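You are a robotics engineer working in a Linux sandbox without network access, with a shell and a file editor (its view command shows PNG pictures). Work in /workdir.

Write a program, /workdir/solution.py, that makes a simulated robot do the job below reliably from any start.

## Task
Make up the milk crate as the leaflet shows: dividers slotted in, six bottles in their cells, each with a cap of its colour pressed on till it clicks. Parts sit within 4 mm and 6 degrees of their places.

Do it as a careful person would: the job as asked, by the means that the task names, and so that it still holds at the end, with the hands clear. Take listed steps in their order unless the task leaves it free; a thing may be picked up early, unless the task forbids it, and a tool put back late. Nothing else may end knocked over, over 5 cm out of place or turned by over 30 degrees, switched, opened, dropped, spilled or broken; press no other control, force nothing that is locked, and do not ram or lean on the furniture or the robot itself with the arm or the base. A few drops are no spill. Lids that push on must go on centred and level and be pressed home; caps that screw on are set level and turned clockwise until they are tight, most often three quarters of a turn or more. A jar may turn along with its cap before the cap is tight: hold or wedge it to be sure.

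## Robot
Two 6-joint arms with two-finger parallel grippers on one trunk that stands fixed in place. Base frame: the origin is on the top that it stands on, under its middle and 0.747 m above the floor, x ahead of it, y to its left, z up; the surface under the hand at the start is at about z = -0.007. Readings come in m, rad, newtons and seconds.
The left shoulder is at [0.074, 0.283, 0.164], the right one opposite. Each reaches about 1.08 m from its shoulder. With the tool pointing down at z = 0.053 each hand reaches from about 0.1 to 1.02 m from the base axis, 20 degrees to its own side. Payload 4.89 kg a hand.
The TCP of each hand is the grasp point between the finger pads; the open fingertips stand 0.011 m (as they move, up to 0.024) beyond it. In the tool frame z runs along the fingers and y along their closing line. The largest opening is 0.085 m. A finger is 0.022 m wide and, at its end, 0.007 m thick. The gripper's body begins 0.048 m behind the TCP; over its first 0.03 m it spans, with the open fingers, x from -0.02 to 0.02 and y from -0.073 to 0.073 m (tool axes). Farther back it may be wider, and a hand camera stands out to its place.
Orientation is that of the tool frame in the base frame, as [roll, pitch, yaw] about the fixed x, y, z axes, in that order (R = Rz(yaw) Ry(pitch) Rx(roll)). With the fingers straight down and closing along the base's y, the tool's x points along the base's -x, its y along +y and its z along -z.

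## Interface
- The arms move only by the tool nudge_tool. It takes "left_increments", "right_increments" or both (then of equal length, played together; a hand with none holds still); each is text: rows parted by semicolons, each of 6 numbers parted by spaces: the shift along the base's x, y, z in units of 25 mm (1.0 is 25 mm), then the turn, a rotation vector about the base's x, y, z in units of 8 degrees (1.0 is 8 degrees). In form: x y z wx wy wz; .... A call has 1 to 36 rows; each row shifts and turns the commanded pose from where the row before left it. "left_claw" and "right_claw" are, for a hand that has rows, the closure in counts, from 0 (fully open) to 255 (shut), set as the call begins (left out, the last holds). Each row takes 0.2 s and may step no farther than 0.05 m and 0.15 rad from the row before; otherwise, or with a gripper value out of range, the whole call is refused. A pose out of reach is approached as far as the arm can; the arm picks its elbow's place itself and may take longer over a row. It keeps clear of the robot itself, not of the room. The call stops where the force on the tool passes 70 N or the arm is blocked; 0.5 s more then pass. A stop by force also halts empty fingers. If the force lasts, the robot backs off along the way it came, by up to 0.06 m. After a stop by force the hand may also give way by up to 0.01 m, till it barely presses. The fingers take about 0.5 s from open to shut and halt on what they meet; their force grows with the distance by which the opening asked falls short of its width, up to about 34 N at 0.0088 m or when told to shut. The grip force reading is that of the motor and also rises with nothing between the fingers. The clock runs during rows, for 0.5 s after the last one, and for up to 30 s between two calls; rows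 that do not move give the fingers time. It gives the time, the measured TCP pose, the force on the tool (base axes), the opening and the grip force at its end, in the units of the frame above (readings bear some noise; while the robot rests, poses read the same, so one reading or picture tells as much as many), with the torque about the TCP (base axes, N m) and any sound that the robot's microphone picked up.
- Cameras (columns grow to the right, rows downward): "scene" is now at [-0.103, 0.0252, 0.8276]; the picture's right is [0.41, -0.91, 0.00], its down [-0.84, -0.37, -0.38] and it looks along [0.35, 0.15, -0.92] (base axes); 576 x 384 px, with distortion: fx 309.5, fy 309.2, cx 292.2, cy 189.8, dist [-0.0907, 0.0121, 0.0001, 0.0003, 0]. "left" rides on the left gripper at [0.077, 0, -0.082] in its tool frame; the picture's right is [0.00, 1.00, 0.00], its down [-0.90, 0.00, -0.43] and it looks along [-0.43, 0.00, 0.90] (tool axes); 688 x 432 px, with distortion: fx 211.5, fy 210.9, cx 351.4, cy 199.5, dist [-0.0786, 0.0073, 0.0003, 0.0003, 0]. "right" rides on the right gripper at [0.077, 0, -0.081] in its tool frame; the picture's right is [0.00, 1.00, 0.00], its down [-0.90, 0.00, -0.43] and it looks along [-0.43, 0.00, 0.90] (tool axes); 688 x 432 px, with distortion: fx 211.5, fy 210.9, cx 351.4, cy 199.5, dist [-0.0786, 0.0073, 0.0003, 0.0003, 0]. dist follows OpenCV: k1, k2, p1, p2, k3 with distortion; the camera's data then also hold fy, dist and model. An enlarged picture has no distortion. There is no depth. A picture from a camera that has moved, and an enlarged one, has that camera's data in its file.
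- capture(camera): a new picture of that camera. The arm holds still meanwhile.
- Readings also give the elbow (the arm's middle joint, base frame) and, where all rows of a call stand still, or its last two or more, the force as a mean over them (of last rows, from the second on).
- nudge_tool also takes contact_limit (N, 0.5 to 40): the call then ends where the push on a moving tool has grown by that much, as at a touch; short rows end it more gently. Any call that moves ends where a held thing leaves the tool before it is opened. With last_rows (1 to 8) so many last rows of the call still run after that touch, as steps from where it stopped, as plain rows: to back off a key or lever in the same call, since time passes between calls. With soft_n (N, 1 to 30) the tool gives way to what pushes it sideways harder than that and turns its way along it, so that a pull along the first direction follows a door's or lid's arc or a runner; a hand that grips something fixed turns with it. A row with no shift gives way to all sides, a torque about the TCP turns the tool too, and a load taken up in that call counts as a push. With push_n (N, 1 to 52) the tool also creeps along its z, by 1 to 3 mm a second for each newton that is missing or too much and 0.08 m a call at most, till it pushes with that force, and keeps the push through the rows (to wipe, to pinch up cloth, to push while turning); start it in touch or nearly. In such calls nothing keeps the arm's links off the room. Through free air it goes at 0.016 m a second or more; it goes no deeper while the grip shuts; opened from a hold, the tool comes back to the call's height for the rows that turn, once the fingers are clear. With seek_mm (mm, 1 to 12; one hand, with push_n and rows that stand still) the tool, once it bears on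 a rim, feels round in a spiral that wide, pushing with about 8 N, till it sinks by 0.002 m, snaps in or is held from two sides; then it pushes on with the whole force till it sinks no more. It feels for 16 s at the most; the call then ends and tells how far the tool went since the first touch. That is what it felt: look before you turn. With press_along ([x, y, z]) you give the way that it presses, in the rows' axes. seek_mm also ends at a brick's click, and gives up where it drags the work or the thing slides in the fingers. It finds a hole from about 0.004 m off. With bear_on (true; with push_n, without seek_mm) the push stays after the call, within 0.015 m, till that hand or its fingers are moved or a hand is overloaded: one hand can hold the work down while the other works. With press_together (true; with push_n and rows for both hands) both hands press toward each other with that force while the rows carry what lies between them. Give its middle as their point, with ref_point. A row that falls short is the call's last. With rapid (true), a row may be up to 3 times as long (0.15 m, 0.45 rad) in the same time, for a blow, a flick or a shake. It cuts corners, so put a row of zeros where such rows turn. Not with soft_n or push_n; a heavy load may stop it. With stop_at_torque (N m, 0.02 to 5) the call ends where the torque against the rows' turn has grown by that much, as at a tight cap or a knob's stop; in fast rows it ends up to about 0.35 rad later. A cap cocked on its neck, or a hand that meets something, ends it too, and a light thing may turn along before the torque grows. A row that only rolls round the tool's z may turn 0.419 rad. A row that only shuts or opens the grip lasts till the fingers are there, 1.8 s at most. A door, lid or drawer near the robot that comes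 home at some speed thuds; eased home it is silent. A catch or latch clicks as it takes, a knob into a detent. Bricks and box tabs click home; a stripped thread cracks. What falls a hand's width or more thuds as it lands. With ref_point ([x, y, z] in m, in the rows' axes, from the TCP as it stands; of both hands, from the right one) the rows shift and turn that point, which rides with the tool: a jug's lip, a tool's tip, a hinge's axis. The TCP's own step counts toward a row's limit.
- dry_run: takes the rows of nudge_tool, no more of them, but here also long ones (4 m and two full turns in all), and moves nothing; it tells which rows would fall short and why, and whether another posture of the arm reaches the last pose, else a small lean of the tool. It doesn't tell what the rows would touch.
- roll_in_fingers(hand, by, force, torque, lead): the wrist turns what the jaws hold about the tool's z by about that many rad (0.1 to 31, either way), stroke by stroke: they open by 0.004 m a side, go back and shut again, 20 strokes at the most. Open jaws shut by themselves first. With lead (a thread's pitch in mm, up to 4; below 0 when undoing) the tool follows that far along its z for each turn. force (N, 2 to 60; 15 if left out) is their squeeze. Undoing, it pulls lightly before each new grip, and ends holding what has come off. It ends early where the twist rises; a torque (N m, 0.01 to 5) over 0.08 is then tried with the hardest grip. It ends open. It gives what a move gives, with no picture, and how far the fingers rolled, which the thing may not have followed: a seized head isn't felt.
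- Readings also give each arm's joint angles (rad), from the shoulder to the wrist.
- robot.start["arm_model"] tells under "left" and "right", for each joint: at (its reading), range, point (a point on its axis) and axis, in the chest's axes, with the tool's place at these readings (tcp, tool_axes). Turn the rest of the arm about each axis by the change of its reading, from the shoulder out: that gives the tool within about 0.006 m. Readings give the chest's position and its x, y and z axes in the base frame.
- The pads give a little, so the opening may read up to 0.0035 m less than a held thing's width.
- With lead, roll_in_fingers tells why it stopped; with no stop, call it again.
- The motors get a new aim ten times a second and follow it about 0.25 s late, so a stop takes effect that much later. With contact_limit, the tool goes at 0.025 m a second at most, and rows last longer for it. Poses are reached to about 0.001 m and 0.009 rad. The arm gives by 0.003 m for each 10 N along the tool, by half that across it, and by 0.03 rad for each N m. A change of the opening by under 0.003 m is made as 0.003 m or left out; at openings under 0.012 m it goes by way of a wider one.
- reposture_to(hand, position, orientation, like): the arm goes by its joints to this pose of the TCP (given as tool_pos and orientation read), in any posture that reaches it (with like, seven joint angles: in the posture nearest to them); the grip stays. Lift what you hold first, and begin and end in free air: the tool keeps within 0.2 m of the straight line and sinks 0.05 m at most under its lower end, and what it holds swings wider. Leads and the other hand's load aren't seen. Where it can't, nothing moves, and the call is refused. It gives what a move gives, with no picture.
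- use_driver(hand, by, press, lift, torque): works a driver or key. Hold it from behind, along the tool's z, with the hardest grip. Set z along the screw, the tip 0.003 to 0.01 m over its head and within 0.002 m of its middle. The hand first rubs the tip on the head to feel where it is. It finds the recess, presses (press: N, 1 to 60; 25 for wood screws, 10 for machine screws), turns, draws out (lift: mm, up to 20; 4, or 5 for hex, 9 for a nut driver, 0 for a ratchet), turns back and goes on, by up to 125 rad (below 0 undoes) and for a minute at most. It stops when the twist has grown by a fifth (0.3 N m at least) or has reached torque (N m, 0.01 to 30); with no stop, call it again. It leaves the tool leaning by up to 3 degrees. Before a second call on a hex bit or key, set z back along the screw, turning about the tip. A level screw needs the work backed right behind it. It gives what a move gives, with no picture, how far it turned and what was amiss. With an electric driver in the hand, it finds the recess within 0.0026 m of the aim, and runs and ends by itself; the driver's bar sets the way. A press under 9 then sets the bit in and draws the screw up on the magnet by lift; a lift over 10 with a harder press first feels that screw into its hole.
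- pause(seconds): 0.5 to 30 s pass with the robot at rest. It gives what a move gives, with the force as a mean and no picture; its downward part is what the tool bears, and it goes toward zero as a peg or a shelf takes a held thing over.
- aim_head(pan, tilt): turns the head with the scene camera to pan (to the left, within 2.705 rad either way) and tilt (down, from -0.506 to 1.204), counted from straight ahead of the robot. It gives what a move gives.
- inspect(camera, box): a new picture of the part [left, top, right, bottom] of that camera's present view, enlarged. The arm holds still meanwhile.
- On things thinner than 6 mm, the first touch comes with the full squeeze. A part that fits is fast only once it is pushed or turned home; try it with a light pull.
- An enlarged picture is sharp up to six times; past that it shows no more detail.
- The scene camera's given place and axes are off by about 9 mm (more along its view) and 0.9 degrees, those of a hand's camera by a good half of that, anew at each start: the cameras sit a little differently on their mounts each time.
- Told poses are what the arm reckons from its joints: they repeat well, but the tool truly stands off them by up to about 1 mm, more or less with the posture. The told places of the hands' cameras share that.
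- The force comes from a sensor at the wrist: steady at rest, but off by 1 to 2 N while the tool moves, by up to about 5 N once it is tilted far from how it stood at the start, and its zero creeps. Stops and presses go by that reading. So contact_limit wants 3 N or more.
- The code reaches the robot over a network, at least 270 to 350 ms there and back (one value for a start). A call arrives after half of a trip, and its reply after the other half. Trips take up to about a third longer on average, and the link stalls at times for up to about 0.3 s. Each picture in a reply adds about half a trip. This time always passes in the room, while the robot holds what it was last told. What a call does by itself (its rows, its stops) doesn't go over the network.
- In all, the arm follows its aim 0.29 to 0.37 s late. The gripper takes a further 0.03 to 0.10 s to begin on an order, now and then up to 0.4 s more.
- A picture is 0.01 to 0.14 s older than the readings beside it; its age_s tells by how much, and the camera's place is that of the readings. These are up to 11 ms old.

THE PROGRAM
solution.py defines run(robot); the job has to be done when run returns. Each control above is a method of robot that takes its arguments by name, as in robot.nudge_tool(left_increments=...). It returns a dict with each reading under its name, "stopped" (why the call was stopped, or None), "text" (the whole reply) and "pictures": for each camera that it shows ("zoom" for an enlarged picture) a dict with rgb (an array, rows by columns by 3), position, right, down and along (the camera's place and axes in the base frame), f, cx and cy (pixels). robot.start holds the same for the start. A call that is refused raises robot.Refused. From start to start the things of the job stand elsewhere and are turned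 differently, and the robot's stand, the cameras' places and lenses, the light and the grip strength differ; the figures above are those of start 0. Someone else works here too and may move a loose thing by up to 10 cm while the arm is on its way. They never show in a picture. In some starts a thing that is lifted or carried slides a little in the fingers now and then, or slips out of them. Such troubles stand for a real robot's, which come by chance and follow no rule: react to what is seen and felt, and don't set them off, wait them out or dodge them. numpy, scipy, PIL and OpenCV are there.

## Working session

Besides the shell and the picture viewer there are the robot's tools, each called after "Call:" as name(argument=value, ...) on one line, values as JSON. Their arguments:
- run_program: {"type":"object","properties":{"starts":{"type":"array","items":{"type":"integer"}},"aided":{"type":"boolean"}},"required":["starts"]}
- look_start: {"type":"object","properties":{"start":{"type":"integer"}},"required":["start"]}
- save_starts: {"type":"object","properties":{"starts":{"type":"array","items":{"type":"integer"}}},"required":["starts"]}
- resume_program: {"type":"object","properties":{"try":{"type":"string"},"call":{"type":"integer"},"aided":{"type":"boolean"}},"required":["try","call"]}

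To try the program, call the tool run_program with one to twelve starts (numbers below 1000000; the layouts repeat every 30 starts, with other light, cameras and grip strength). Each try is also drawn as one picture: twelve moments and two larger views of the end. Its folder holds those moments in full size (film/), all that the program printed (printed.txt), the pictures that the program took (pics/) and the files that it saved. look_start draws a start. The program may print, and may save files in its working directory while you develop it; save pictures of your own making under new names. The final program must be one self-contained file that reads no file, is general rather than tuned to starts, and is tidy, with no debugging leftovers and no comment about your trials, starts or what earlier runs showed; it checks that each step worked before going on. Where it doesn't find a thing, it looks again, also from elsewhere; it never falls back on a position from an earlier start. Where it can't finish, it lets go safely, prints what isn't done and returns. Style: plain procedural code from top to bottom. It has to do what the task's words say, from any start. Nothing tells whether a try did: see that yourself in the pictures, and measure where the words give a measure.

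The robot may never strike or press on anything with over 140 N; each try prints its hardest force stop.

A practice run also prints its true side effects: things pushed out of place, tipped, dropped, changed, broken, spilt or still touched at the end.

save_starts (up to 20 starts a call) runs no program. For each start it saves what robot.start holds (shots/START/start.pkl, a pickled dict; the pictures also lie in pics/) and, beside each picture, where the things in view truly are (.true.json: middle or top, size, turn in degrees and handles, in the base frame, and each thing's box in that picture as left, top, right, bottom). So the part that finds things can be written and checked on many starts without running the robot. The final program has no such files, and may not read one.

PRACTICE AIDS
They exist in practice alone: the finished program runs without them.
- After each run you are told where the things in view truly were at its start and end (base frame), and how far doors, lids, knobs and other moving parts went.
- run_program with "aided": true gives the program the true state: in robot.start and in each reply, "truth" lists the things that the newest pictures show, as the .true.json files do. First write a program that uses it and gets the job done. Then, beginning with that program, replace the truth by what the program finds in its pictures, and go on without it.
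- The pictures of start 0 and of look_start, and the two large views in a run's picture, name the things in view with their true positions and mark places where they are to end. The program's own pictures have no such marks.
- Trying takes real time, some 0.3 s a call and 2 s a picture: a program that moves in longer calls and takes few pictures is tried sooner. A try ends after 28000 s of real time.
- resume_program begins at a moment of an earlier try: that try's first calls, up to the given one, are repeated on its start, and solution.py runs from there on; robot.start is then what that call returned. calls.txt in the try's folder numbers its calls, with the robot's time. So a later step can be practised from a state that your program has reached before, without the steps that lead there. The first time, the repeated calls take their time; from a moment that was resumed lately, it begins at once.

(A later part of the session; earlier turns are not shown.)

```bash
cd /workdir && sed -n 1280,1700p solution.py
```

```text
ENTRY = {"cap": (0.01, 0.01, 0.0055), "bottle": (0.074, 0.058, 0.015)}


def occupant(job, kind, position):
    """The thing of this kind that has been set in the crate there."""
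    return next((thing for thing in job.things if thing.kind == kind and thing.done and
                 np.linalg.norm((thing.position - position)[:2]) < 0.025), None)


def goal_of(job, place):
    """The place in the base frame. A cap's place follows its bottle."""
    if place.home is None:
        return place
    home = place.home
    goal = new_thing(place.kind, in_base(home, place.position), home.axes @ place.axes, place.colour, home)
    bottle = occupant(job, "bottle", goal.position)
    if place.kind == "cap" and bottle:
        goal.position = bottle.position + CAP_SEAT * UP
    return goal


def place_of(thing):
    frame = thing.home or new_thing("table", np.zeros(3))
    return new_thing(thing.kind, (thing.position - frame.position) @ frame.axes, frame.axes.T @ thing.axes,
                     thing.colour, thing.home)


def nearest_pose(job, hand, goal, hold):
    """The tool pose, nearest to the present one, at which a thing that is held so has the goal's pose."""
    spin = yaw_of(goal.axes.T @ job.aim[hand][1] @ hold.axes)
    axes = goal.axes @ turn((np.pi * round(spin / np.pi) if goal.kind in BOARDS else spin) * UP) @ hold.axes.T
    return goal.position - axes @ hold.position, axes


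def is_holding(job, hand):
    width = job.held[hand].hold.width
    return abs(finger_gap(job, hand) - width) < min(0.005, 0.6 * width)


def feel(job, hand, position, step, force=4):
    """Goes to the position or till something is touched. Tells how far short of it the tool stays."""
    arrived = glide(job, hand, position, step=step, contact_limit=force)
    return 0.0 if arrived else np.linalg.norm(job.aim[hand][0] - position)


def note_rack(job):
    rack = known(job, "rack")
    job.outlines["rack"] = rack_outline([(thing.kind, place_of(thing).position[1])
                                         for thing in job.things if thing.home is rack])


def lose(job, thing):
    """Gives up what was known of a thing's pose, and looks round."""
    job.things = without(job.things, thing)
    if thing.kind in BOARDS:
        job.things.append(new_thing(thing.kind, np.r_[middle_of(thing)[:2], job.table], ON_ITS_SIDE))
        note_rack(job)
    search(job)


def close_in(job, grip):
    """Brings the open hand over the thing, looking till it is sure of it. Returns the position to grip at, or None."""
    hand, thing = grip.hand, grip.thing
    if is_fallen_board(thing):
        return grip.position if glide(job, hand, grip.position - HOVER * grip.axes[:, 2], grip.axes) else None
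    planned = middle_of(thing)
    for looks in range(5):
        before, views = middle_of(thing), [look(job, hand)]
        keep_track(job, views)
        if not measure(job, views, thing.home if thing.kind in BOARDS else thing):
            lose(job, thing)
            return None
        position, axes = nearest_pose(job, hand, thing, grip.hold)
        room = clearance(job, hand, position[None], axes, hand_balls(grip.opening), obstacles(job, thing, thing.home))
        if (room[0] < 0.001 or np.linalg.norm(middle_of(thing) - planned) > 0.015 or
                not glide(job, hand, position - HOVER * axes[:, 2], axes)):
            break
        if looks and np.linalg.norm(middle_of(thing) - before) < 0.003:
            return position
    rise(job, hand, grip.lookout[2])
    return None


def pinch(job, grip, position):
    """Goes on to the position and shuts the fingers. If they don't close on the thing, they open and come back."""
    hand, start = grip.hand, job.aim[grip.hand][0]
    job.held[hand] = grip
    if feel(job, hand, position, 0.005) < 0.004:
        set_fingers(job, hand, grip.hold.width - 0.014, 3)
    if not is_holding(job, hand):
        job.held[hand] = None
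        set_fingers(job, hand, grip.opening)
        glide(job, hand, start)
    return job.held[hand] is not None


def take(job, grip):
    """Goes to the thing and grips it. Tells whether the fingers closed on it."""
    hand, position = grip.hand, None
    if travel(job, hand, grip.lookout, grip.axes, grip.opening, [grip.position, grip.onward]):
        position = close_in(job, grip)
    if position is not None and pinch(job, grip, position):
        job.things, grip.thing.home = without(job.things, grip.thing), None
        note_rack(job)
        return True
    if position is not None:
        rise(job, hand, grip.lookout[2])
        lose(job, grip.thing)
    job.snags[hand].append(inverse(hand, grip.position, grip.axes))
    return False


def hand_over(job, grip):
    """Passes a divider from a makeshift hold to the other hand, which takes it rightly. Tells whether that worked."""
    giver, taker = grip.hand, OTHER[grip.hand]
    for position, axes, second in meetings(job, grip, joints_of(job, giver))[:6]:
        if not is_holding(job, giver) or not travel(job, giver, position, axes):
            continue
        ready = inverse(taker, second.position - STAND_OFF * second.axes[:, 2], second.axes)
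        route = find_route(job, taker, joints_of(job, taker), ready, riding_balls(job, taker, second.opening),
                           solids_of(job.things + [held_thing(job, giver)]), joints_of(job, giver))
        if route is not None and follow(job, taker, route, second.opening) and pinch(job, second, second.position):
            job.held[giver] = None
            set_fingers(job, giver, grip.opening)
            glide(job, giver, position - STAND_OFF * axes[:, 2], step=0.02)
            return True
    return False


def measure_hold(job, view, grip):
    """Fits where a cap or a bottle's neck lies between the fingers: it may have slid there."""
    thing, (position, axes) = held_thing(job, grip.hand), tool_pose(job, grip.hand)
    cues = [([view], [field(job, view, name)], edges) for name, edges in landmarks(job, thing).items()]
    score, pose = refine(job, cues, (thing.position, thing.axes), [0.003, 0.0007, 0.003, 0, 0.025, 0],
                         (0.008, 0.0015), axes)
    if score > 0.3:
        grip.hold.position, grip.hold.axes = (pose[0] - position) @ axes * [1, 0, 1], axes.T @ pose[1]


def square_up(job, hand, seat):
    """Pushes a held divider's foot on a wall of the crate. That levels it in the fingers and tells how low it hangs."""
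    crate, axes = known(job, "crate"), job.aim[hand][1]
    across = axes[:, 1]
    middle = seat + across * (across @ (crate.position - seat)) + (CRATE[2] - WALL) * UP
    walls = middle + np.outer([-1, 1], across * (np.abs(across @ crate.axes).round() @ (CRATE - 0.007) / 2))
    room = clearance(job, hand, walls, axes, hand_balls(0.004), obstacles(job, job.held[hand].thing, crate))
    wall = walls[np.argmax(np.minimum(room, 0.02) - 0.01 * np.linalg.norm(walls - seat, axis=1))]
    if room.max() > 0.003 and travel(job, hand, wall + 0.05 * UP, axes, then=[wall]):
        feel(job, hand, wall + 0.004 * UP, 0.005)
        feel(job, hand, job.aim[hand][0] - 0.016 * UP, 0.0015, 19)
        sag = (tool_pose(job, hand)[0][2] - wall[2]) * UP
        glide(job, hand, wall + sag + 0.032 * UP)
        return seat + sag
    return seat


def strain(job, hand):
    """The upward push on a held divider, and the torque about its middle: above zero where its x end is pushed up."""
    push, torque = job.reading[hand + "_force"][2], job.reading[hand + "_torque"]
    return np.array([push, np.cross(UP, torque) @ job.aim[hand][1][:, 0] - push * job.held[hand].hold.position[0]])


def slot_in(job, hand, seat):
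    """Feels the held divider into its seat, and steps along where an end lands on the rim. Tells whether it is in."""
    hold, axes, rim, free = job.held[hand].hold, job.aim[hand][1], CRATE[2] - WALL, []
    if not glide(job, hand, seat + 0.09 * UP, step=0.02):
        return False
    for height in (0.02, 0.004):
        feel(job, hand, seat + (rim + height) * UP, 0.004)
        free.append(strain(job, hand))
    edge = rim
    for _ in range(8):
        stopped = feel(job, hand, seat + (edge - 0.004) * UP, 0.0006)
        height = job.aim[hand][0][2] - seat[2]
        if stopped:
            glide(job, hand, job.aim[hand][0] - 0.0012 * UP)
        # It may swing in the fingers under a push that is too light to stop the arm.
        push, torque = strain(job, hand) - np.mean(free, 0)
        if not stopped and abs(torque) + 0.05 * push < 0.18:
            return feel(job, hand, seat - 0.005 * UP, 0.0036) < 0.01 and is_holding(job, hand)
        above, step = seat + (height + 0.003) * UP, np.array([0.0016 * np.sign(torque), 0.0, 0.0])
        seat, hold.position, edge = seat - axes @ step, hold.position + step, min(height, rim)
        if edge < rim - 0.0025:  # it has to be levelled again
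            break
        play(job, hand, [above, above, above - axes @ step], [axes] * 3)
    return False


def lower(job, hand, seat):
    """Feels the held bottle or cap into its seat, stepping aside where it meets an edge. Tells whether it is in."""
    kind, axes, position = job.held[hand].thing.kind, job.aim[hand][1], seat
    edge, last_edge, slack = ENTRY[kind]
    if not glide(job, hand, seat + (edge + 0.018) * UP, step=0.02):
        return False
    for attempt in range(8):
        past = min(edge, last_edge) - 0.004
        for height, step in ((edge + 0.004, 0.004), (past, (edge + 0.004 - past) / 14), (-0.005, last_edge / 16)):
            if job.aim[hand][0][2] > seat[2] + height and feel(job, hand, position + height * UP, step):
                break
        edge = job.aim[hand][0][2] - seat[2]
        if edge < slack or not is_holding(job, hand):
            return is_holding(job, hand)
        if edge < last_edge - 0.018:
            break
        position = seat + (0.002 + 0.0003 * attempt) * heading(yaw_of(axes) + attempt * 0.8 * np.pi)
        above = job.aim[hand][0] + 0.003 * UP
        play(job, hand, [above, above, np.r_[position[:2], above[2]]], [axes] * 3)
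    return False


def release(job, hand, goal):
    grip, job.held[hand] = job.held[hand], None
    set_fingers(job, hand, grip.hold.width + 0.011)
    if goal.kind == "short divider" and goal.home is known(job, "crate"):
        # It swings freely about the long one, so the fingers come near again to comb it straight.
        set_fingers(job, hand, grip.hold.width + 0.0025)
    grip.thing.position, grip.thing.axes, grip.thing.home = goal.position, goal.axes, goal.home
    job.things.append(grip.thing)
    note_rack(job)
    glide(job, hand, job.aim[hand][0] + 0.04 * UP, step=0.012)
    rise(job, hand, max(job.aim[hand][0][2] + 0.03, job.table + CRUISE))


def sight(job, hand, goal):
    """Looks at the held thing and at what it goes into or onto. Tells whether that was found."""
    grip, view = job.held[hand], look(job, hand)
    keep_track(job, [view])
    support = goal.kind == "cap" and occupant(job, "bottle", goal.position) or goal.home
    view = look_closely(job, view, [grip.thing, support or goal])
    if grip.hold.width in (WIDTH["bottle"], WIDTH["cap"]):
        measure_hold(job, view, grip)
    return not support or measure(job, [view], support)


def put(job, hand, place):
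    """Carries the held thing to the place, sets it there and lets go. Tells whether that worked."""
    grip = job.held[hand]
    for _ in range(6 if place.kind in BOARDS else 3):
        goal = goal_of(job, place)
        if not any(is_holding(job, hand) and travel(job, hand, over, axes, then=[position])
                   for position, axes, over in settings(job, grip, goal, joints_of(job, hand))[:8]):
            return False
        if not sight(job, hand, goal):
            search(job)
        elif np.linalg.norm(goal_of(job, place).position - goal.position) < 0.015:
            goal, height = goal_of(job, place), job.aim[hand][0][2]
            position, axes = nearest_pose(job, hand, goal, grip.hold)
            if not glide(job, hand, np.r_[position[:2], height], axes):
                return False
            if place.kind not in BOARDS:
                is_in = lower(job, hand, position) or place.home and not is_holding(job, hand)
            elif place.home is known(job, "crate"):
                is_in = slot_in(job, hand, square_up(job, hand, position))
            else:
                is_in = slot_in(job, hand, position)
            if is_in:
                release(job, hand, goal)
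                return True
            job.snags[hand].append(joints_of(job, hand))
            rise(job, hand, height)
    return False


def let_go(job, hand):
    """Empties the hand: if it still holds its thing, that is set down on whatever is below. Returns the thing."""
    if is_holding(job, hand):
        feel(job, hand, np.r_[job.aim[hand][0][:2], job.table + 0.02], 0.005)
    set_fingers(job, hand, job.held[hand].opening)
    thing, job.held[hand] = held_thing(job, hand), None
    rise(job, hand, job.table + 0.3)
    return thing


def press_home(job, hand, cap):
    """Presses on the middle of a cap with the fingertips till it clicks. Tells whether it is home."""
    finger = SimpleNamespace(thing=cap, hand=hand, hold=new_hold(CAP_HEIGHT * UP, PRESS_GAP, 0.0))
    if not any(travel(job, hand, position + 0.05 * UP, axes, then=[position])
               for position, axes, _ in settings(job, finger, cap, joints_of(job, hand))):
        return False
    seat = cap.position
    if not measure(job, [look(job, hand)], cap) or np.linalg.norm(cap.position - seat) > 0.008:
        return False
    position, axes = nearest_pose(job, hand, cap, finger.hold)
    glide(job, hand, position + 0.014 * UP, axes, step=0.012, gap=PRESS_GAP)
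    job.heard = ""
    proud = feel(job, hand, position - 0.004 * UP, 0.002) - 0.004
    for force in (35, 52):
        if "snap" not in job.heard and proud < 0.007:
            play(job, hand, [job.aim[hand][0]] * 6, [axes] * 6, push_n=force)
    glide(job, hand, job.aim[hand][0] + 0.04 * UP, step=0.015)
    job.aim[hand] = np.r_[job.aim[hand][0][:2], tool_pose(job, hand)[0][2]], axes
    rise(job, hand, position[2] + 0.05)
    return "snap" in job.heard


def sits_well(job, hand, thing, place):
    """Looks whether a divider or a bottle that was let go in the crate has stayed at its place."""
    views = [look_closely(job, look(job, hand), [thing, place.home])]
    measure(job, views, place.home)
    found, now = measure(job, views, thing), place_of(thing)
    return (found and np.linalg.norm(now.position - place.position) < 0.0045 and
            abs(yaw_of(place.axes.T @ now.axes)) < 0.07)


def draw(job, bottle):
    """Draws a lying bottle out of a corner, just over the table: lifted by an end, it would swing in the fingers."""
    grip = choose_draw(job, bottle)
    if grip and take(job, grip):
        for way in (0.002 * UP, grip.onward - grip.position, -0.002 * UP):
            glide(job, grip.hand, job.aim[grip.hand][0] + way, step=0.012)
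        release(job, grip.hand, held_thing(job, grip.hand))
    return grip is not None


def transfer(job, grip, place):
    """Brings the thing to the place. Where that fails, it is set aside or put back."""
    hand, thing, origin = grip.hand, grip.thing, place_of(grip.thing)
    if not take(job, grip):
        return
    if glide(job, hand, job.aim[hand][0] + 0.025 * UP, step=0.01):
        rise(job, hand, grip.onward[2])
    if grip.hold.makeshift and hand_over(job, grip):
        hand = OTHER[hand]
    if not job.held[hand].hold.makeshift and put(job, hand, place):
        if place.home:
            thing.done = press_home(job, hand, thing) if thing.kind == "cap" else sits_well(job, hand, thing, place)
    elif not any(put(job, hand, spot) for spot in free_spots(job, thing)[:2] + [origin]):
        lose(job, let_go(job, hand))


# ---------------------------------------------------------------- the job


def steps_left(job):
    """The empty places of the crate, step by step as the leaflet has them."""
    crate, rows = known(job, "crate"), (CELL / 2, -CELL / 2)
    cells = [[(colour, np.array([x, y, WALL])) for colour, x in COLUMNS.items()] for y in rows]
    steps = [[new_thing("long divider", WALL * UP, home=crate)],
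             [new_thing("short divider", [x, 0.0, WALL], turn(np.pi / 2 * UP), home=crate) for x in rows],
             *([new_thing("bottle", cell, LEVEL, colour, crate) for colour, cell in row] for row in cells),
             [new_thing("cap", cell + CAP_SEAT * UP, LEVEL, colour, crate) for row in cells for colour, cell in row]]
    steps = [[place for place in step if not occupant(job, place.kind, goal_of(job, place).position)] for step in steps]
    return [step for step in steps if step]


def free_spots(job, thing):
    """A few places on the open table, well apart, that both hands are likely to reach."""
    spots = table_grid(job, (0.32, 0.0), (0.18, 0.36), 0.02)
    room = solid_distance(spots + 0.03 * UP, solids_of(without(job.things, thing)) + MAST)
    bases = np.min([np.linalg.norm((spots - SHOULDER * MIRROR[hand])[:, :2], axis=1) for hand in HANDS], 0)
    chosen = []
    for i in np.argsort(0.1 * np.abs(spots[:, 1]) - np.minimum(room, 0.11)):
        if room[i] > 0.06 and bases[i] > 0.28 and all(np.linalg.norm(spots[i] - spot) > 0.08 for spot in chosen):
            chosen.append(spots[i])
    return [new_thing(thing.kind, spot, LEVEL, thing.colour) for spot in chosen[:5] if thing.kind not in BOARDS]


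def run_errand(job, errands):
    """Takes on the easiest of the errands (thing, place). Tells whether there was a way to try one."""
    choice = choose_grip(job, errands)
    if choice:
        transfer(job, *choice)
    return choice is not None


def set_aside(job, things):
    return run_errand(job, [(thing, spot) for thing in things for spot in free_spots(job, thing)])


def advance(job, places):
    """Fills one of the places. Else it stands up or brings nearer a thing for them, or moves one that is in the way."""
    loose = [thing for thing in job.things if not thing.done and thing.kind in WIDTH]
    for board in list(filter(is_fallen_board, loose)):
        if not trace_board(job, board):
            loose = without(loose, board)
    errands = [(thing, place) for thing in loose for place in places
               if (thing.kind, thing.colour) == (place.kind, place.colour)]
    wanted = [thing for thing in loose if any(thing is other for other, _ in errands)]
    in_the_way = [thing for thing in loose
                  if urgency(thing) or solid_distance(thing.position, solids_of(without(wanted, thing))) < 0.07]
    return (run_errand(job, [(thing, place) for thing, place in errands if not is_lying_bottle(thing)]) or
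            set_aside(job, wanted) or any(draw(job, bottle) for bottle in filter(is_lying_bottle, wanted)) or
            set_aside(job, in_the_way))


def make_up(job):
    survey(job)
    patience = 18
    while known(job, "crate") and steps_left(job) and patience > 0:
        steps = steps_left(job)
        for hand in HANDS:
            if hand not in job.calibrated:
                calibrate_hand(job, hand)
        if not advance(job, steps[0]):
            patience -= 2
            search(job)
        if sum(map(len, steps_left(job))) >= sum(map(len, steps)):
            patience -= 1


def run(robot):
    job = SimpleNamespace(robot=robot, reading=robot.start, heard="", table=-0.005, things=[], outlines=outlines(),
                          held=dict.fromkeys(HANDS), snags={hand: [] for hand in HANDS}, gains={}, calibrated=[],
                          mounts={camera: np.zeros(6) for camera in ("scene", *HANDS)})
    job.aim = {hand: tool_pose(job, hand) for hand in HANDS}
    try:
        make_up(job)
    except robot.Refused as refusal:
        print("The robot refused a move:", refusal)
    for hand in HANDS:
        if job.held[hand]:
            let_go(job, hand)
        rise(job, hand, job.table + 0.3)
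    if not known(job, "crate"):
        print("Not done: the crate was not found.")
    elif steps_left(job):
        print("Not done:", ", ".join(f"{place.colour} {place.kind}" for step in steps_left(job) for place in step))
    else:
        print("The crate is made up.")
```

Call:
run_program(starts=[5010,5011,5012,5013,5014,5015,5016,5017,5018,5019,5020,5021])

```text
start 5010: the program ran to its end; ended at 925 s after 488 calls; force stops 0; side effects: none; picture: runs/044_start5010/film.png
truly, at the start (base frame, m): milk crate middle [0.395, 0.071, 0.031], turned -86.0 degrees; long divider middle [0.49, -0.156, 0.043], turned -92.0 degrees; short divider middle [0.4, -0.153, 0.043], turned -92.0 degrees; short divider middle [0.445, -0.154, 0.043], turned -92.0 degrees; whole milk bottle middle [0.401, 0.381, 0.071], turned -32.0 degrees; whole milk bottle middle [0.234, -0.042, 0.071], turned -14.0 degrees; semi-skimmed milk bottle middle [0.411, 0.273, 0.071], turned -160.0 degrees; semi-skimmed milk bottle middle [0.167, 0.493, 0.071], turned 83.0 degrees; skimmed milk bottle middle [0.355, 0.501, 0.071], turned 163.0 degrees; skimmed milk bottle middle [0.228, 0.405, 0.071], turned 131.0 degrees; blue bottle cap middle [0.174, 0.195, 0.005], turned -27.0 degrees; blue bottle cap middle [0.256, 0.158, 0.005], turned -173.0 degrees; green bottle cap middle [0.436, -0.279, 0.005], turned -30.0 degrees; green bottle cap middle [0.135, -0.122, 0.005], turned 75.0 degrees; red bottle cap middle [0.232, -0.181, 0.005], turned -94.0 degrees; red bottle cap middle [0.319, -0.243, 0.005], turned 157.0 degrees
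truly, at the end (base frame, m): milk crate middle [0.397, 0.071, 0.031], turned -86.0 degrees; long divider middle [0.397, 0.07, 0.043], turned -86.0 degrees; short divider middle [0.395, 0.103, 0.043], turned 4.0 degrees; short divider middle [0.399, 0.038, 0.043], turned 4.0 degrees; whole milk bottle middle [0.36, 0.133, 0.079], turned -39.0 degrees; whole milk bottle middle [0.425, 0.137, 0.079], turned -18.0 degrees; semi-skimmed milk bottle middle [0.364, 0.066, 0.079], turned -162.0 degrees; semi-skimmed milk bottle middle [0.428, 0.072, 0.079], turned -167.0 degrees; skimmed milk bottle middle [0.37, 0.004, 0.079], turned 102.0 degrees; skimmed milk bottle middle [0.435, 0.008, 0.079], turned 73.0 degrees; blue bottle cap middle [0.36, 0.133, 0.148], turned -52.0 degrees; blue bottle cap middle [0.425, 0.137, 0.148], turned -144.0 degrees; green bottle cap middle [0.364, 0.066, 0.148], turned 46.0 degrees; green bottle cap middle [0.428, 0.072, 0.148], turned 110.0 degrees; red bottle cap middle [0.435, 0.008, 0.148], turned -61.0 degrees; red bottle cap middle [0.37, 0.004, 0.148], turned 129.0 degrees
The crate is made up.

start 5011: the program ran to its end; ended at 858 s after 458 calls; force stops 0; side effects: none; picture: runs/044_start5011/film.png
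truly, at the start (base frame, m): milk crate middle [0.299, -0.011, 0.024], turned -72.0 degrees; long divider middle [0.448, -0.216, 0.036], turned -77.0 degrees; short divider middle [0.36, -0.235, 0.036], turned -77.0 degrees; short divider middle [0.404, -0.225, 0.036], turned -77.0 degrees; whole milk bottle middle [0.034, 0.152, 0.064], turned -130.0 degrees; whole milk bottle middle [0.151, -0.031, 0.064], turned 167.0 degrees; semi-skimmed milk bottle middle [0.18, 0.212, 0.019], turned -118.0 degrees; semi-skimmed milk bottle middle [0.409, 0.237, 0.064], turned -78.0 degrees; skimmed milk bottle middle [0.213, 0.268, 0.064], turned 57.0 degrees; skimmed milk bottle middle [0.433, 0.32, 0.064], turned 14.0 degrees; blue bottle cap middle [0.442, 0.072, -0.002], turned 18.0 degrees; blue bottle cap middle [0.163, 0.158, -0.002], turned 41.0 degrees; green bottle cap middle [0.457, -0.028, -0.002], turned 18.0 degrees; green bottle cap middle [0.207, -0.24, -0.002], turned 111.0 degrees; red bottle cap middle [0.338, -0.354, -0.002], turned -3.0 degrees; red bottle cap middle [0.179, -0.141, -0.002], turned 54.0 degrees
truly, at the end (base frame, m): milk crate middle [0.299, -0.011, 0.024], turned -72.0 degrees; long divider middle [0.299, -0.01, 0.036], turned -72.0 degrees; short divider middle [0.289, 0.02, 0.036], turned 18.0 degrees; short divider middle [0.309, -0.041, 0.036], turned 18.0 degrees; whole milk bottle middle [0.248, 0.041, 0.072], turned -54.0 degrees; whole milk bottle middle [0.309, 0.059, 0.072], turned 143.0 degrees; semi-skimmed milk bottle middle [0.268, -0.02, 0.072], turned 174.0 degrees; semi-skimmed milk bottle middle [0.331, -0.003, 0.072], turned -83.0 degrees; skimmed milk bottle middle [0.351, -0.062, 0.072], turned -49.0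 degrees; skimmed milk bottle middle [0.289, -0.082, 0.072], turned -44.0 degrees; blue bottle cap middle [0.309, 0.059, 0.141], turned 7.0 degrees; blue bottle cap middle [0.248, 0.041, 0.141], turned 31.0 degrees; green bottle cap middle [0.331, -0.003, 0.141], turned 20.0 degrees; green bottle cap middle [0.268, -0.02, 0.141], turned 145.0 degrees; red bottle cap middle [0.289, -0.082, 0.141], turned 8.0 degrees; red bottle cap middle [0.351, -0.062, 0.141], turned 74.0 degrees
The crate is made up.

start 5012: the program ran to its end; ended at 891 s after 457 calls; force stops 0; side effects: none; picture: runs/044_start5012/film.png
truly, at the start (base frame, m): milk crate middle [0.256, -0.138, 0.028], turned -52.0 degrees; long divider middle [0.529, -0.305, 0.04], turned -94.0 degrees; short divider middle [0.44, -0.299, 0.04], turned -94.0 degrees; short divider middle [0.484, -0.302, 0.04], turned -94.0 degrees; whole milk bottle middle [-0.059, 0.251, 0.068], turned -131.0 degrees; whole milk bottle middle [0.102, -0.172, 0.068], turned -162.0 degrees; semi-skimmed milk bottle middle [0.213, 0.22, 0.068], turned 127.0 degrees; semi-skimmed milk bottle middle [0.057, 0.105, 0.068], turned -144.0 degrees; skimmed milk bottle middle [-0.088, -0.046, 0.068], turned 60.0 degrees; skimmed milk bottle middle [0.247, 0.112, 0.068], turned -117.0 degrees; blue bottle cap middle [0.222, -0.389, 0.002], turned -156.0 degrees; green bottle cap middle [0.404, -0.099, 0.002], turned 45.0 degrees; green bottle cap middle [0.393, -0.46, 0.002], turned 30.0 degrees; red bottle cap middle [0.372, -0.007, 0.002], turned 67.0 degrees; red bottle cap middle [0.314, -0.35, 0.002], turned 129.0 degrees; leaflet middle [0.607, 0.453, 0.127], turned 125.0 degrees
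truly, at the end (base frame, m): milk crate middle [0.257, -0.137, 0.028], turned -52.0 degrees; long divider middle [0.257, -0.138, 0.04], turned -52.0 degrees; short divider middle [0.276, -0.163, 0.04], turned -142.0 degrees; short divider middle [0.238, -0.112, 0.04], turned -142.0 degrees; whole milk bottle middle [0.244, -0.068, 0.076], turned -97.0 degrees; whole milk bottle middle [0.192, -0.107, 0.076], turned -137.0 degrees; semi-skimmed milk bottle middle [0.231, -0.156, 0.076], turned 92.0 degrees; semi-skimmed milk bottle middle [0.282, -0.118, 0.076], turned -138.0 degrees; skimmed milk bottle middle [0.271, -0.207, 0.076], turned -65.0 degrees; skimmed milk bottle middle [0.322, -0.167, 0.076], turned -17.0 degrees; blue bottle cap middle [0.244, -0.068, 0.145], turned 34.0 degrees; blue bottle cap middle [0.192, -0.107, 0.145], turned -75.0 degrees; green bottle cap middle [0.282, -0.118, 0.145], turned 54.0 degrees; green bottle cap middle [0.231, -0.156, 0.145], turned 85.0 degrees; red bottle cap middle [0.322, -0.167, 0.145], turned 58.0 degrees; red bottle cap middle [0.271, -0.207, 0.145], turned -177.0 degrees
The crate is made up.

start 5013: the program ran to its end; ended at 886 s after 484 calls; force stops 0; side effects: none; picture: runs/044_start5013/film.png
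truly, at the start (base frame, m): milk crate middle [0.248, 0.038, 0.032], turned 93.0 degrees; long divider middle [0.436, -0.188, 0.044], turned -75.0 degrees; short divider middle [0.349, -0.211, 0.044], turned -75.0 degrees; short divider middle [0.393, -0.2, 0.044], turned -75.0 degrees; whole milk bottle middle [0.267, 0.367, 0.072], turned 8.0 degrees; whole milk bottle middle [0.409, 0.091, 0.072], turned -154.0 degrees; semi-skimmed milk bottle middle [0.064, 0.15, 0.072], turned 166.0 degrees; semi-skimmed milk bottle middle [0.428, 0.401, 0.072], turned 113.0 degrees; skimmed milk bottle middle [0.282, 0.242, 0.072], turned -44.0 degrees; skimmed milk bottle middle [0.378, 0.279, 0.072], turned -129.0 degrees; blue bottle cap middle [0.27, -0.227, 0.006], turned -40.0 degrees; blue bottle cap middle [0.309, -0.417, 0.006], turned -159.0 degrees; green bottle cap middle [0.167, -0.236, 0.006], turned 2.0 degrees; green bottle cap middle [0.315, -0.338, 0.006], turned 85.0 degrees; red bottle cap middle [0.457, -0.055, 0.006], turned -174.0 degrees; red bottle cap middle [0.163, -0.139, 0.006], turned 97.0 degrees
truly, at the end (base frame, m): milk crate middle [0.248, 0.038, 0.032], turned 93.0 degrees; long divider middle [0.248, 0.039, 0.044], turned -87.0 degrees; short divider middle [0.247, 0.071, 0.044], turned 3.0 degrees; short divider middle [0.25, 0.006, 0.044], turned 3.0 degrees; whole milk bottle middle [0.277, 0.104, 0.08], turned -47.0 degrees; whole milk bottle middle [0.212, 0.1, 0.08], turned -166.0 degrees; semi-skimmed milk bottle middle [0.279, 0.041, 0.08], turned -175.0 degrees; semi-skimmed milk bottle middle [0.215, 0.037, 0.08], turned -33.0 degrees; skimmed milk bottle middle [0.284, -0.024, 0.08], turned -72.0 degrees; skimmed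 milk bottle middle [0.218, -0.027, 0.08], turned -169.0 degrees; blue bottle cap middle [0.277, 0.104, 0.149], turned 4.0 degrees; blue bottle cap middle [0.212, 0.1, 0.149], turned -144.0 degrees; green bottle cap middle [0.215, 0.037, 0.149], turned 63.0 degrees; green bottle cap middle [0.279, 0.041, 0.149], turned 128.0 degrees; red bottle cap middle [0.218, -0.027, 0.149], turned -108.0 degrees; red bottle cap middle [0.284, -0.024, 0.149], turned 97.0 degrees
The crate is made up.

start 5014: the program ran to its end; ended at 2159 s after 1089 calls; force stops 0; side effects: none; picture: runs/044_start5014/film.png
truly, at the start (base frame, m): milk crate middle [0.263, 0.161, 0.031], turned -174.0 degrees; long divider middle [0.399, -0.11, 0.043], turned -60.0 degrees; short divider middle [0.32, -0.155, 0.043], turned -60.0 degrees; short divider middle [0.36, -0.133, 0.043], turned -60.0 degrees; whole milk bottle middle [0.427, 0.414, 0.071], turned 95.0 degrees; whole milk bottle middle [0.233, 0.306, 0.071], turned -99.0 degrees; semi-skimmed milk bottle middle [0.078, 0.165, 0.071], turned 24.0 degrees; semi-skimmed milk bottle middle [0.228, 0.438, 0.071], turned 13.0 degrees; skimmed milk bottle middle [0.05, 0.544, 0.071], turned 58.0 degrees; skimmed milk bottle middle [-0.111, 0.215, 0.026], turned 101.0 degrees; blue bottle cap middle [0.184, -0.203, 0.005], turned -104.0 degrees; blue bottle cap middle [0.289, 0.036, 0.005], turned 67.0 degrees; green bottle cap middle [0.382, 0.04, 0.005], turned 104.0 degrees; green bottle cap middle [0.27, -0.312, 0.005], turned 148.0 degrees; red bottle cap middle [0.209, -0.048, 0.005], turned -12.0 degrees; red bottle cap middle [0.094, -0.061, 0.005], turned 31.0 degrees
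truly, at the end (base frame, m): milk crate middle [0.263, 0.161, 0.031], turned -174.0 degrees; long divider middle [0.262, 0.161, 0.043], turned 6.0 degrees; short divider middle [0.231, 0.158, 0.043], turned -84.0 degrees; short divider middle [0.295, 0.164, 0.043], turned -84.0 degrees; whole milk bottle middle [0.202, 0.122, 0.079], turned 172.0 degrees; whole milk bottle middle [0.197, 0.186, 0.079], turned -113.0 degrees; semi-skimmed milk bottle middle [0.267, 0.128, 0.079], turned 13.0 degrees; semi-skimmed milk bottle middle [0.258, 0.192, 0.079], turned 97.0 degrees; skimmed milk bottle middle [0.322, 0.2, 0.079], turned -87.0 degrees; skimmed milk bottle middle [0.328, 0.136, 0.079], turned 95.0 degrees; blue bottle cap middle [0.197, 0.186, 0.148], turned -66.0 degrees; blue bottle cap middle [0.202, 0.122, 0.148], turned 75.0 degrees; green bottle cap middle [0.258, 0.192, 0.148], turned 97.0 degrees; green bottle cap middle [0.267, 0.128, 0.148], turned 140.0 degrees; red bottle cap middle [0.322, 0.2, 0.148], turned 21.0 degrees; red bottle cap middle [0.328, 0.136, 0.148], turned -55.0 degrees
The crate is made up.

start 5015: the program ran to its end; ended at 839 s after 457 calls; force stops 0; side effects: none; picture: runs/044_start5015/film.png
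truly, at the start (base frame, m): milk crate middle [0.325, -0.039, 0.026], turned -83.0 degrees; long divider middle [0.525, -0.21, 0.038], turned -80.0 degrees; short divider middle [0.436, -0.226, 0.038], turned -80.0 degrees; short divider middle [0.481, -0.218, 0.038], turned -80.0 degrees; whole milk bottle middle [0.238, 0.164, 0.066], turned 153.0 degrees; whole milk bottle middle [0.126, 0.145, 0.066], turned -66.0 degrees; semi-skimmed milk bottle middle [0.235, 0.371, 0.066], turned -133.0 degrees; semi-skimmed milk bottle middle [0.431, 0.147, 0.066], turned 112.0 degrees; skimmed milk bottle middle [0.148, 0.016, 0.066], turned 37.0 degrees; skimmed milk bottle middle [0.174, 0.252, 0.066], turned -98.0 degrees; blue bottle cap middle [0.312, -0.288, 0.0], turned -86.0 degrees; blue bottle cap middle [0.293, -0.222, 0.0], turned -178.0 degrees; green bottle cap middle [0.356, -0.197, 0.0], turned -67.0 degrees; green bottle cap middle [0.463, -0.38, 0.0], turned 92.0 degrees; red bottle cap middle [0.142, -0.082, 0.0], turned -43.0 degrees; red bottle cap middle [0.102, -0.257, 0.0], turned -110.0 degrees
truly, at the end (base frame, m): milk crate middle [0.325, -0.039, 0.026], turned -83.0 degrees; long divider middle [0.325, -0.039, 0.038], turned -83.0 degrees; short divider middle [0.321, -0.007, 0.038], turned 8.0 degrees; short divider middle [0.328, -0.072, 0.038], turned 8.0 degrees; whole milk bottle middle [0.349, 0.028, 0.074], turned 128.0 degrees; whole milk bottle middle [0.284, 0.02, 0.074], turned -107.0 degrees; semi-skimmed milk bottle middle [0.358, -0.037, 0.074], turned 114.0 degrees; semi-skimmed milk bottle middle [0.293, -0.046, 0.074], turned 105.0 degrees; skimmed milk bottle middle [0.301, -0.108, 0.074], turned 13.0 degrees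; skimmed milk bottle middle [0.364, -0.099, 0.074], turned -126.0 degrees; blue bottle cap middle [0.349, 0.028, 0.143], turned -49.0 degrees; blue bottle cap middle [0.284, 0.02, 0.143], turned 173.0 degrees; green bottle cap middle [0.293, -0.046, 0.143], turned -83.0 degrees; green bottle cap middle [0.358, -0.037, 0.143], turned 143.0 degrees; red bottle cap middle [0.364, -0.099, 0.143], turned -71.0 degrees; red bottle cap middle [0.301, -0.108, 0.143], turned -111.0 degrees
The crate is made up.

start 5016: the program ran to its end; ended at 890 s after 454 calls; force stops 0; side effects: none; picture: runs/044_start5016/film.png
truly, at the start (base frame, m): milk crate middle [0.239, -0.082, 0.032], turned -23.0 degrees; long divider middle [0.482, -0.294, 0.044], turned -79.0 degrees; short divider middle [0.394, -0.312, 0.044], turned -79.0 degrees; short divider middle [0.438, -0.303, 0.044], turned -79.0 degrees; whole milk bottle middle [0.279, 0.25, 0.026], turned -67.0 degrees; whole milk bottle middle [0.414, 0.041, 0.072], turned 42.0 degrees; semi-skimmed milk bottle middle [0.324, 0.209, 0.072], turned -117.0 degrees; semi-skimmed milk bottle middle [0.445, 0.237, 0.072], turned -93.0 degrees; skimmed milk bottle middle [0.118, 0.077, 0.072], turned -75.0 degrees; skimmed milk bottle middle [0.244, 0.088, 0.072], turned -137.0 degrees; blue bottle cap middle [0.304, -0.285, 0.006], turned 50.0 degrees; blue bottle cap middle [0.219, -0.269, 0.006], turned 89.0 degrees; green bottle cap middle [0.148, -0.277, 0.006], turned 17.0 degrees; green bottle cap middle [0.424, -0.121, 0.006], turned 43.0 degrees; red bottle cap middle [0.32, -0.389, 0.006], turned 80.0 degrees; leaflet middle [0.606, -0.066, 0.131], turned -81.0 degrees
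truly, at the end (base frame, m): milk crate middle [0.24, -0.082, 0.032], turned -23.0 degrees; long divider middle [0.24, -0.082, 0.044], turned -23.0 degrees; short divider middle [0.21, -0.069, 0.044], turned -113.0 degrees; short divider middle [0.269, -0.095, 0.044], turned -113.0 degrees; whole milk bottle middle [0.166, -0.086, 0.08], turned -68.0 degrees; whole milk bottle middle [0.193, -0.028, 0.08], turned 32.0 degrees; semi-skimmed milk bottle middle [0.228, -0.113, 0.08], turned -158.0 degrees; semi-skimmed milk bottle middle [0.251, -0.053, 0.08], turned 155.0 degrees; skimmed milk bottle middle [0.311, -0.078, 0.08], turned 173.0 degrees; skimmed milk bottle middle [0.286, -0.137, 0.08], turned -142.0 degrees; blue bottle cap middle [0.166, -0.086, 0.149], turned 44.0 degrees; blue bottle cap middle [0.193, -0.028, 0.149], turned 92.0 degrees; green bottle cap middle [0.228, -0.113, 0.149], turned 35.0 degrees; green bottle cap middle [0.251, -0.053, 0.149], turned 31.0 degrees; red bottle cap middle [0.286, -0.137, 0.149], turned 114.0 degrees; red bottle cap middle [0.311, -0.078, 0.149], turned 101.0 degrees
The crate is made up.

start 5017: the program ran to its end; ended at 814 s after 433 calls; force stops 0; side effects: none; picture: runs/044_start5017/film.png
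truly, at the start (base frame, m): milk crate middle [0.246, -0.028, 0.027], turned -170.0 degrees; long divider middle [0.463, -0.289, 0.039], turned -96.0 degrees; short divider middle [0.373, -0.279, 0.039], turned -96.0 degrees; short divider middle [0.418, -0.284, 0.039], turned -96.0 degrees; whole milk bottle middle [0.324, 0.175, 0.067], turned 95.0 degrees; whole milk bottle middle [0.122, 0.106, 0.067], turned 128.0 degrees; semi-skimmed milk bottle middle [0.255, 0.263, 0.067], turned -105.0 degrees; semi-skimmed milk bottle middle [0.435, 0.1, 0.067], turned 154.0 degrees; skimmed milk bottle middle [0.437, -0.057, 0.067], turned -113.0 degrees; skimmed milk bottle middle [0.127, 0.222, 0.067], turned -46.0 degrees; blue bottle cap middle [0.379, -0.442, 0.001], turned 94.0 degrees; blue bottle cap middle [0.182, -0.485, 0.001], turned -80.0 degrees; green bottle cap middle [0.289, -0.467, 0.001], turned -174.0 degrees; green bottle cap middle [0.4, -0.143, 0.001], turned 115.0 degrees; red bottle cap middle [0.279, -0.265, 0.001], turned 167.0 degrees; red bottle cap middle [0.322, -0.15, 0.001], turned -172.0 degrees
truly, at the end (base frame, m): milk crate middle [0.246, -0.028, 0.027], turned -170.0 degrees; long divider middle [0.247, -0.028, 0.039], turned 10.0 degrees; short divider middle [0.278, -0.022, 0.039], turned -80.0 degrees; short divider middle [0.215, -0.034, 0.039], turned -79.0 degrees; whole milk bottle middle [0.304, 0.015, 0.075], turned 93.0 degrees; whole milk bottle middle [0.315, -0.048, 0.075], turned 104.0 degrees; semi-skimmed milk bottle middle [0.24, 0.003, 0.075], turned -110.0 degrees; semi-skimmed milk bottle middle [0.252, -0.061, 0.075], turned 153.0 degrees; skimmed milk bottle middle [0.176, -0.007, 0.075], turned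 -101.0 degrees; skimmed milk bottle middle [0.19, -0.071, 0.075], turned -155.0 degrees; blue bottle cap middle [0.315, -0.048, 0.145], turned 169.0 degrees; blue bottle cap middle [0.304, 0.015, 0.145], turned 172.0 degrees; green bottle cap middle [0.24, 0.003, 0.145], turned 153.0 degrees; green bottle cap middle [0.252, -0.061, 0.145], turned 141.0 degrees; red bottle cap middle [0.176, -0.007, 0.145], turned -147.0 degrees; red bottle cap middle [0.19, -0.071, 0.145], turned 170.0 degrees
The crate is made up.

start 5018: the program ran to its end; ended at 828 s after 434 calls; force stops 0; side effects: none; picture: runs/044_start5018/film.png
truly, at the start (base frame, m): milk crate middle [0.327, -0.049, 0.033], turned -66.0 degrees; long divider middle [0.506, -0.232, 0.045], turned -69.0 degrees; short divider middle [0.422, -0.264, 0.045], turned -69.0 degrees; short divider middle [0.464, -0.248, 0.045], turned -69.0 degrees; whole milk bottle middle [0.218, 0.305, 0.073], turned -7.0 degrees; whole milk bottle middle [0.141, -0.099, 0.073], turned 53.0 degrees; semi-skimmed milk bottle middle [0.379, 0.161, 0.073], turned -13.0 degrees; semi-skimmed milk bottle middle [0.243, 0.14, 0.073], turned 169.0 degrees; skimmed milk bottle middle [0.161, 0.309, 0.073], turned -83.0 degrees; skimmed milk bottle middle [0.043, 0.14, 0.073], turned -108.0 degrees; blue bottle cap middle [0.636, -0.299, 0.007], turned 171.0 degrees; blue bottle cap middle [0.283, -0.285, 0.007], turned -1.0 degrees; green bottle cap middle [0.398, -0.398, 0.007], turned -173.0 degrees; green bottle cap middle [0.334, -0.447, 0.007], turned 122.0 degrees; red bottle cap middle [0.479, -0.015, 0.007], turned -119.0 degrees; red bottle cap middle [0.195, -0.315, 0.007], turned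 83.0 degrees
truly, at the end (base frame, m): milk crate middle [0.327, -0.049, 0.033], turned -66.0 degrees; long divider middle [0.327, -0.049, 0.045], turned -66.0 degrees; short divider middle [0.314, -0.019, 0.045], turned 24.0 degrees; short divider middle [0.34, -0.079, 0.045], turned 24.0 degrees; whole milk bottle middle [0.331, 0.023, 0.081], turned -43.0 degrees; whole milk bottle middle [0.271, -0.004, 0.081], turned 36.0 degrees; semi-skimmed milk bottle middle [0.297, -0.065, 0.081], turned -21.0 degrees; semi-skimmed milk bottle middle [0.357, -0.038, 0.081], turned 147.0 degrees; skimmed milk bottle middle [0.382, -0.096, 0.081], turned -118.0 degrees; skimmed milk bottle middle [0.324, -0.121, 0.081], turned -142.0 degrees; blue bottle cap middle [0.331, 0.023, 0.15], turned -151.0 degrees; blue bottle cap middle [0.271, -0.004, 0.15], turned 7.0 degrees; green bottle cap middle [0.357, -0.038, 0.15], turned -120.0 degrees; green bottle cap middle [0.297, -0.065, 0.15], turned -170.0 degrees; red bottle cap middle [0.382, -0.096, 0.15], turned -120.0 degrees; red bottle cap middle [0.324, -0.121, 0.15], turned 126.0 degrees
The crate is made up.

start 5019: the program ran to its end; ended at 901 s after 463 calls; force stops 0; side effects: none; picture: runs/044_start5019/film.png
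truly, at the start (base frame, m): milk crate middle [0.188, -0.066, 0.03], turned -77.0 degrees; long divider middle [0.487, -0.317, 0.042], turned -86.0 degrees; short divider middle [0.397, -0.324, 0.042], turned -86.0 degrees; short divider middle [0.442, -0.321, 0.042], turned -86.0 degrees; whole milk bottle middle [0.351, 0.265, 0.07], turned -79.0 degrees; whole milk bottle middle [0.434, 0.024, 0.07], turned -65.0 degrees; semi-skimmed milk bottle middle [0.178, 0.332, 0.07], turned -101.0 degrees; semi-skimmed milk bottle middle [0.114, 0.115, 0.07], turned -159.0 degrees; skimmed milk bottle middle [0.463, 0.286, 0.07], turned 125.0 degrees; skimmed milk bottle middle [0.387, 0.143, 0.07], turned -26.0 degrees; blue bottle cap middle [0.596, -0.252, 0.004], turned -96.0 degrees; blue bottle cap middle [0.349, -0.197, 0.004], turned 93.0 degrees; green bottle cap middle [0.281, -0.414, 0.004], turned -54.0 degrees; green bottle cap middle [0.161, -0.265, 0.004], turned 163.0 degrees; red bottle cap middle [0.326, 0.006, 0.004], turned 107.0 degrees; red bottle cap middle [0.267, -0.229, 0.004], turned 151.0 degrees
truly, at the end (base frame, m): milk crate middle [0.189, -0.066, 0.03], turned -77.0 degrees; long divider middle [0.189, -0.066, 0.042], turned -77.0 degrees; short divider middle [0.182, -0.035, 0.042], turned 13.0 degrees; short divider middle [0.197, -0.097, 0.042], turned 13.0 degrees; whole milk bottle middle [0.142, -0.01, 0.078], turned -81.0 degrees; whole milk bottle middle [0.208, 0.005, 0.078], turned -51.0 degrees; semi-skimmed milk bottle middle [0.22, -0.059, 0.078], turned -161.0 degrees; semi-skimmed milk bottle middle [0.157, -0.074, 0.078], turned 173.0 degrees; skimmed milk bottle middle [0.171, -0.136, 0.078], turned -2.0 degrees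; skimmed milk bottle middle [0.235, -0.121, 0.078], turned -20.0 degrees; blue bottle cap middle [0.142, -0.01, 0.147], turned -18.0 degrees; blue bottle cap middle [0.208, 0.005, 0.147], turned 92.0 degrees; green bottle cap middle [0.157, -0.074, 0.147], turned -55.0 degrees; green bottle cap middle [0.22, -0.059, 0.147], turned 177.0 degrees; red bottle cap middle [0.235, -0.121, 0.147], turned 89.0 degrees; red bottle cap middle [0.171, -0.136, 0.147], turned 150.0 degrees
The crate is made up.

start 5020: the program ran to its end; ended at 779 s after 285 calls; force stops 0; side effects: none; picture: runs/044_start5020/film.png
truly, at the start (base frame, m): milk crate middle [0.367, 0.088, 0.031], turned 39.0 degrees; long divider middle [0.449, -0.186, 0.043], turned -94.0 degrees; short divider middle [0.359, -0.18, 0.043], turned -94.0 degrees; short divider middle [0.404, -0.183, 0.043], turned -94.0 degrees; whole milk bottle middle [0.248, 0.417, 0.071], turned -20.0 degrees; whole milk bottle middle [0.166, 0.131, 0.071], turned 25.0 degrees; semi-skimmed milk bottle middle [0.305, 0.277, 0.071], turned 63.0 degrees; semi-skimmed milk bottle middle [0.447, 0.537, 0.071], turned 25.0 degrees; skimmed milk bottle middle [0.334, 0.369, 0.071], turned 77.0 degrees; skimmed milk bottle middle [0.512, 0.345, 0.071], turned -60.0 degrees; blue bottle cap middle [0.203, -0.312, 0.005], turned 1.0 degrees; blue bottle cap middle [0.073, 0.082, 0.005], turned -148.0 degrees; green bottle cap middle [0.162, -0.155, 0.005], turned 21.0 degrees; green bottle cap middle [0.077, -0.214, 0.005], turned -26.0 degrees; red bottle cap middle [0.246, -0.237, 0.005], turned -34.0 degrees; red bottle cap middle [0.181, -0.053, 0.005], turned -48.0 degrees
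truly, at the end (base frame, m): milk crate middle [0.368, 0.088, 0.031], turned 39.0 degrees; long divider middle [0.367, 0.088, 0.043], turned -141.0 degrees; short divider middle [0.359, -0.18, 0.043], turned -94.0 degrees; short divider middle [0.403, -0.183, 0.043], turned -94.0 degrees; whole milk bottle middle [0.401, -0.361, 0.071], turned 175.0 degrees; whole milk bottle middle [0.166, 0.131, 0.071], turned 25.0 degrees; semi-skimmed milk bottle middle [0.305, 0.277, 0.071], turned 63.0 degrees; semi-skimmed milk bottle middle [0.447, 0.537, 0.071], turned 25.0 degrees; skimmed milk bottle middle [0.334, 0.369, 0.071], turned 77.0 degrees; skimmed milk bottle middle [0.512, 0.345, 0.071], turned -60.0 degrees; blue bottle cap middle [0.203, -0.312, 0.005], turned 1.0 degrees; blue bottle cap middle [0.073, 0.082, 0.005], turned -148.0 degrees; green bottle cap middle [0.162, -0.155, 0.005], turned 21.0 degrees; green bottle cap middle [0.077, -0.214, 0.005], turned -26.0 degrees; red bottle cap middle [0.246, -0.237, 0.005], turned -34.0 degrees; red bottle cap middle [0.181, -0.053, 0.005], turned -48.0 degrees
Not done: wood long divider, wood short divider, wood short divider, blue bottle, green bottle, red bottle, blue bottle, green bottle, red bottle, blue cap, green cap, red cap, blue cap, green cap, red cap

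start 5021: the program ran to its end; ended at 824 s after 435 calls; force stops 0; side effects: none; picture: runs/044_start5021/film.png
truly, at the start (base frame, m): milk crate middle [0.319, -0.023, 0.024], turned -69.0 degrees; long divider middle [0.434, -0.265, 0.036], turned -104.0 degrees; short divider middle [0.347, -0.243, 0.036], turned -104.0 degrees; short divider middle [0.39, -0.254, 0.036], turned -104.0 degrees; whole milk bottle middle [0.421, 0.173, 0.064], turned -111.0 degrees; whole milk bottle middle [0.438, 0.284, 0.064], turned 174.0 degrees; semi-skimmed milk bottle middle [0.248, 0.189, 0.064], turned -54.0 degrees; semi-skimmed milk bottle middle [0.215, 0.315, 0.064], turned -27.0 degrees; skimmed milk bottle middle [0.1, 0.035, 0.064], turned 111.0 degrees; skimmed milk bottle middle [0.051, 0.119, 0.064], turned 64.0 degrees; blue bottle cap middle [0.167, -0.063, -0.002], turned 36.0 degrees; blue bottle cap middle [0.471, -0.099, -0.002], turned -115.0 degrees; green bottle cap middle [0.229, -0.196, -0.002], turned 132.0 degrees; green bottle cap middle [0.268, -0.298, -0.002], turned 115.0 degrees; red bottle cap middle [0.303, -0.442, -0.002], turned 57.0 degrees; red bottle cap middle [0.459, 0.012, -0.002], turned 80.0 degrees
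truly, at the end (base frame, m): milk crate middle [0.318, -0.023, 0.024], turned -69.0 degrees; long divider middle [0.318, -0.023, 0.036], turned -69.0 degrees; short divider middle [0.306, 0.006, 0.036], turned 21.0 degrees; short divider middle [0.329, -0.054, 0.036], turned -159.0 degrees; whole milk bottle middle [0.325, 0.046, 0.072], turned -117.0 degrees; whole milk bottle middle [0.265, 0.023, 0.072], turned 127.0 degrees; semi-skimmed milk bottle middle [0.288, -0.035, 0.072], turned -81.0 degrees; semi-skimmed milk bottle middle [0.349, -0.014, 0.072], turned -143.0 degrees; skimmed milk bottle middle [0.372, -0.071, 0.072], turned -2.0 degrees; skimmed milk bottle middle [0.311, -0.096, 0.072], turned 140.0 degrees; blue bottle cap middle [0.325, 0.046, 0.142], turned 41.0 degrees; blue bottle cap middle [0.265, 0.023, 0.142], turned -113.0 degrees; green bottle cap middle [0.349, -0.014, 0.142], turned -176.0 degrees; green bottle cap middle [0.288, -0.035, 0.142], turned 121.0 degrees; red bottle cap middle [0.311, -0.096, 0.142], turned 80.0 degrees; red bottle cap middle [0.372, -0.071, 0.142], turned 88.0 degrees
The crate is made up.
```

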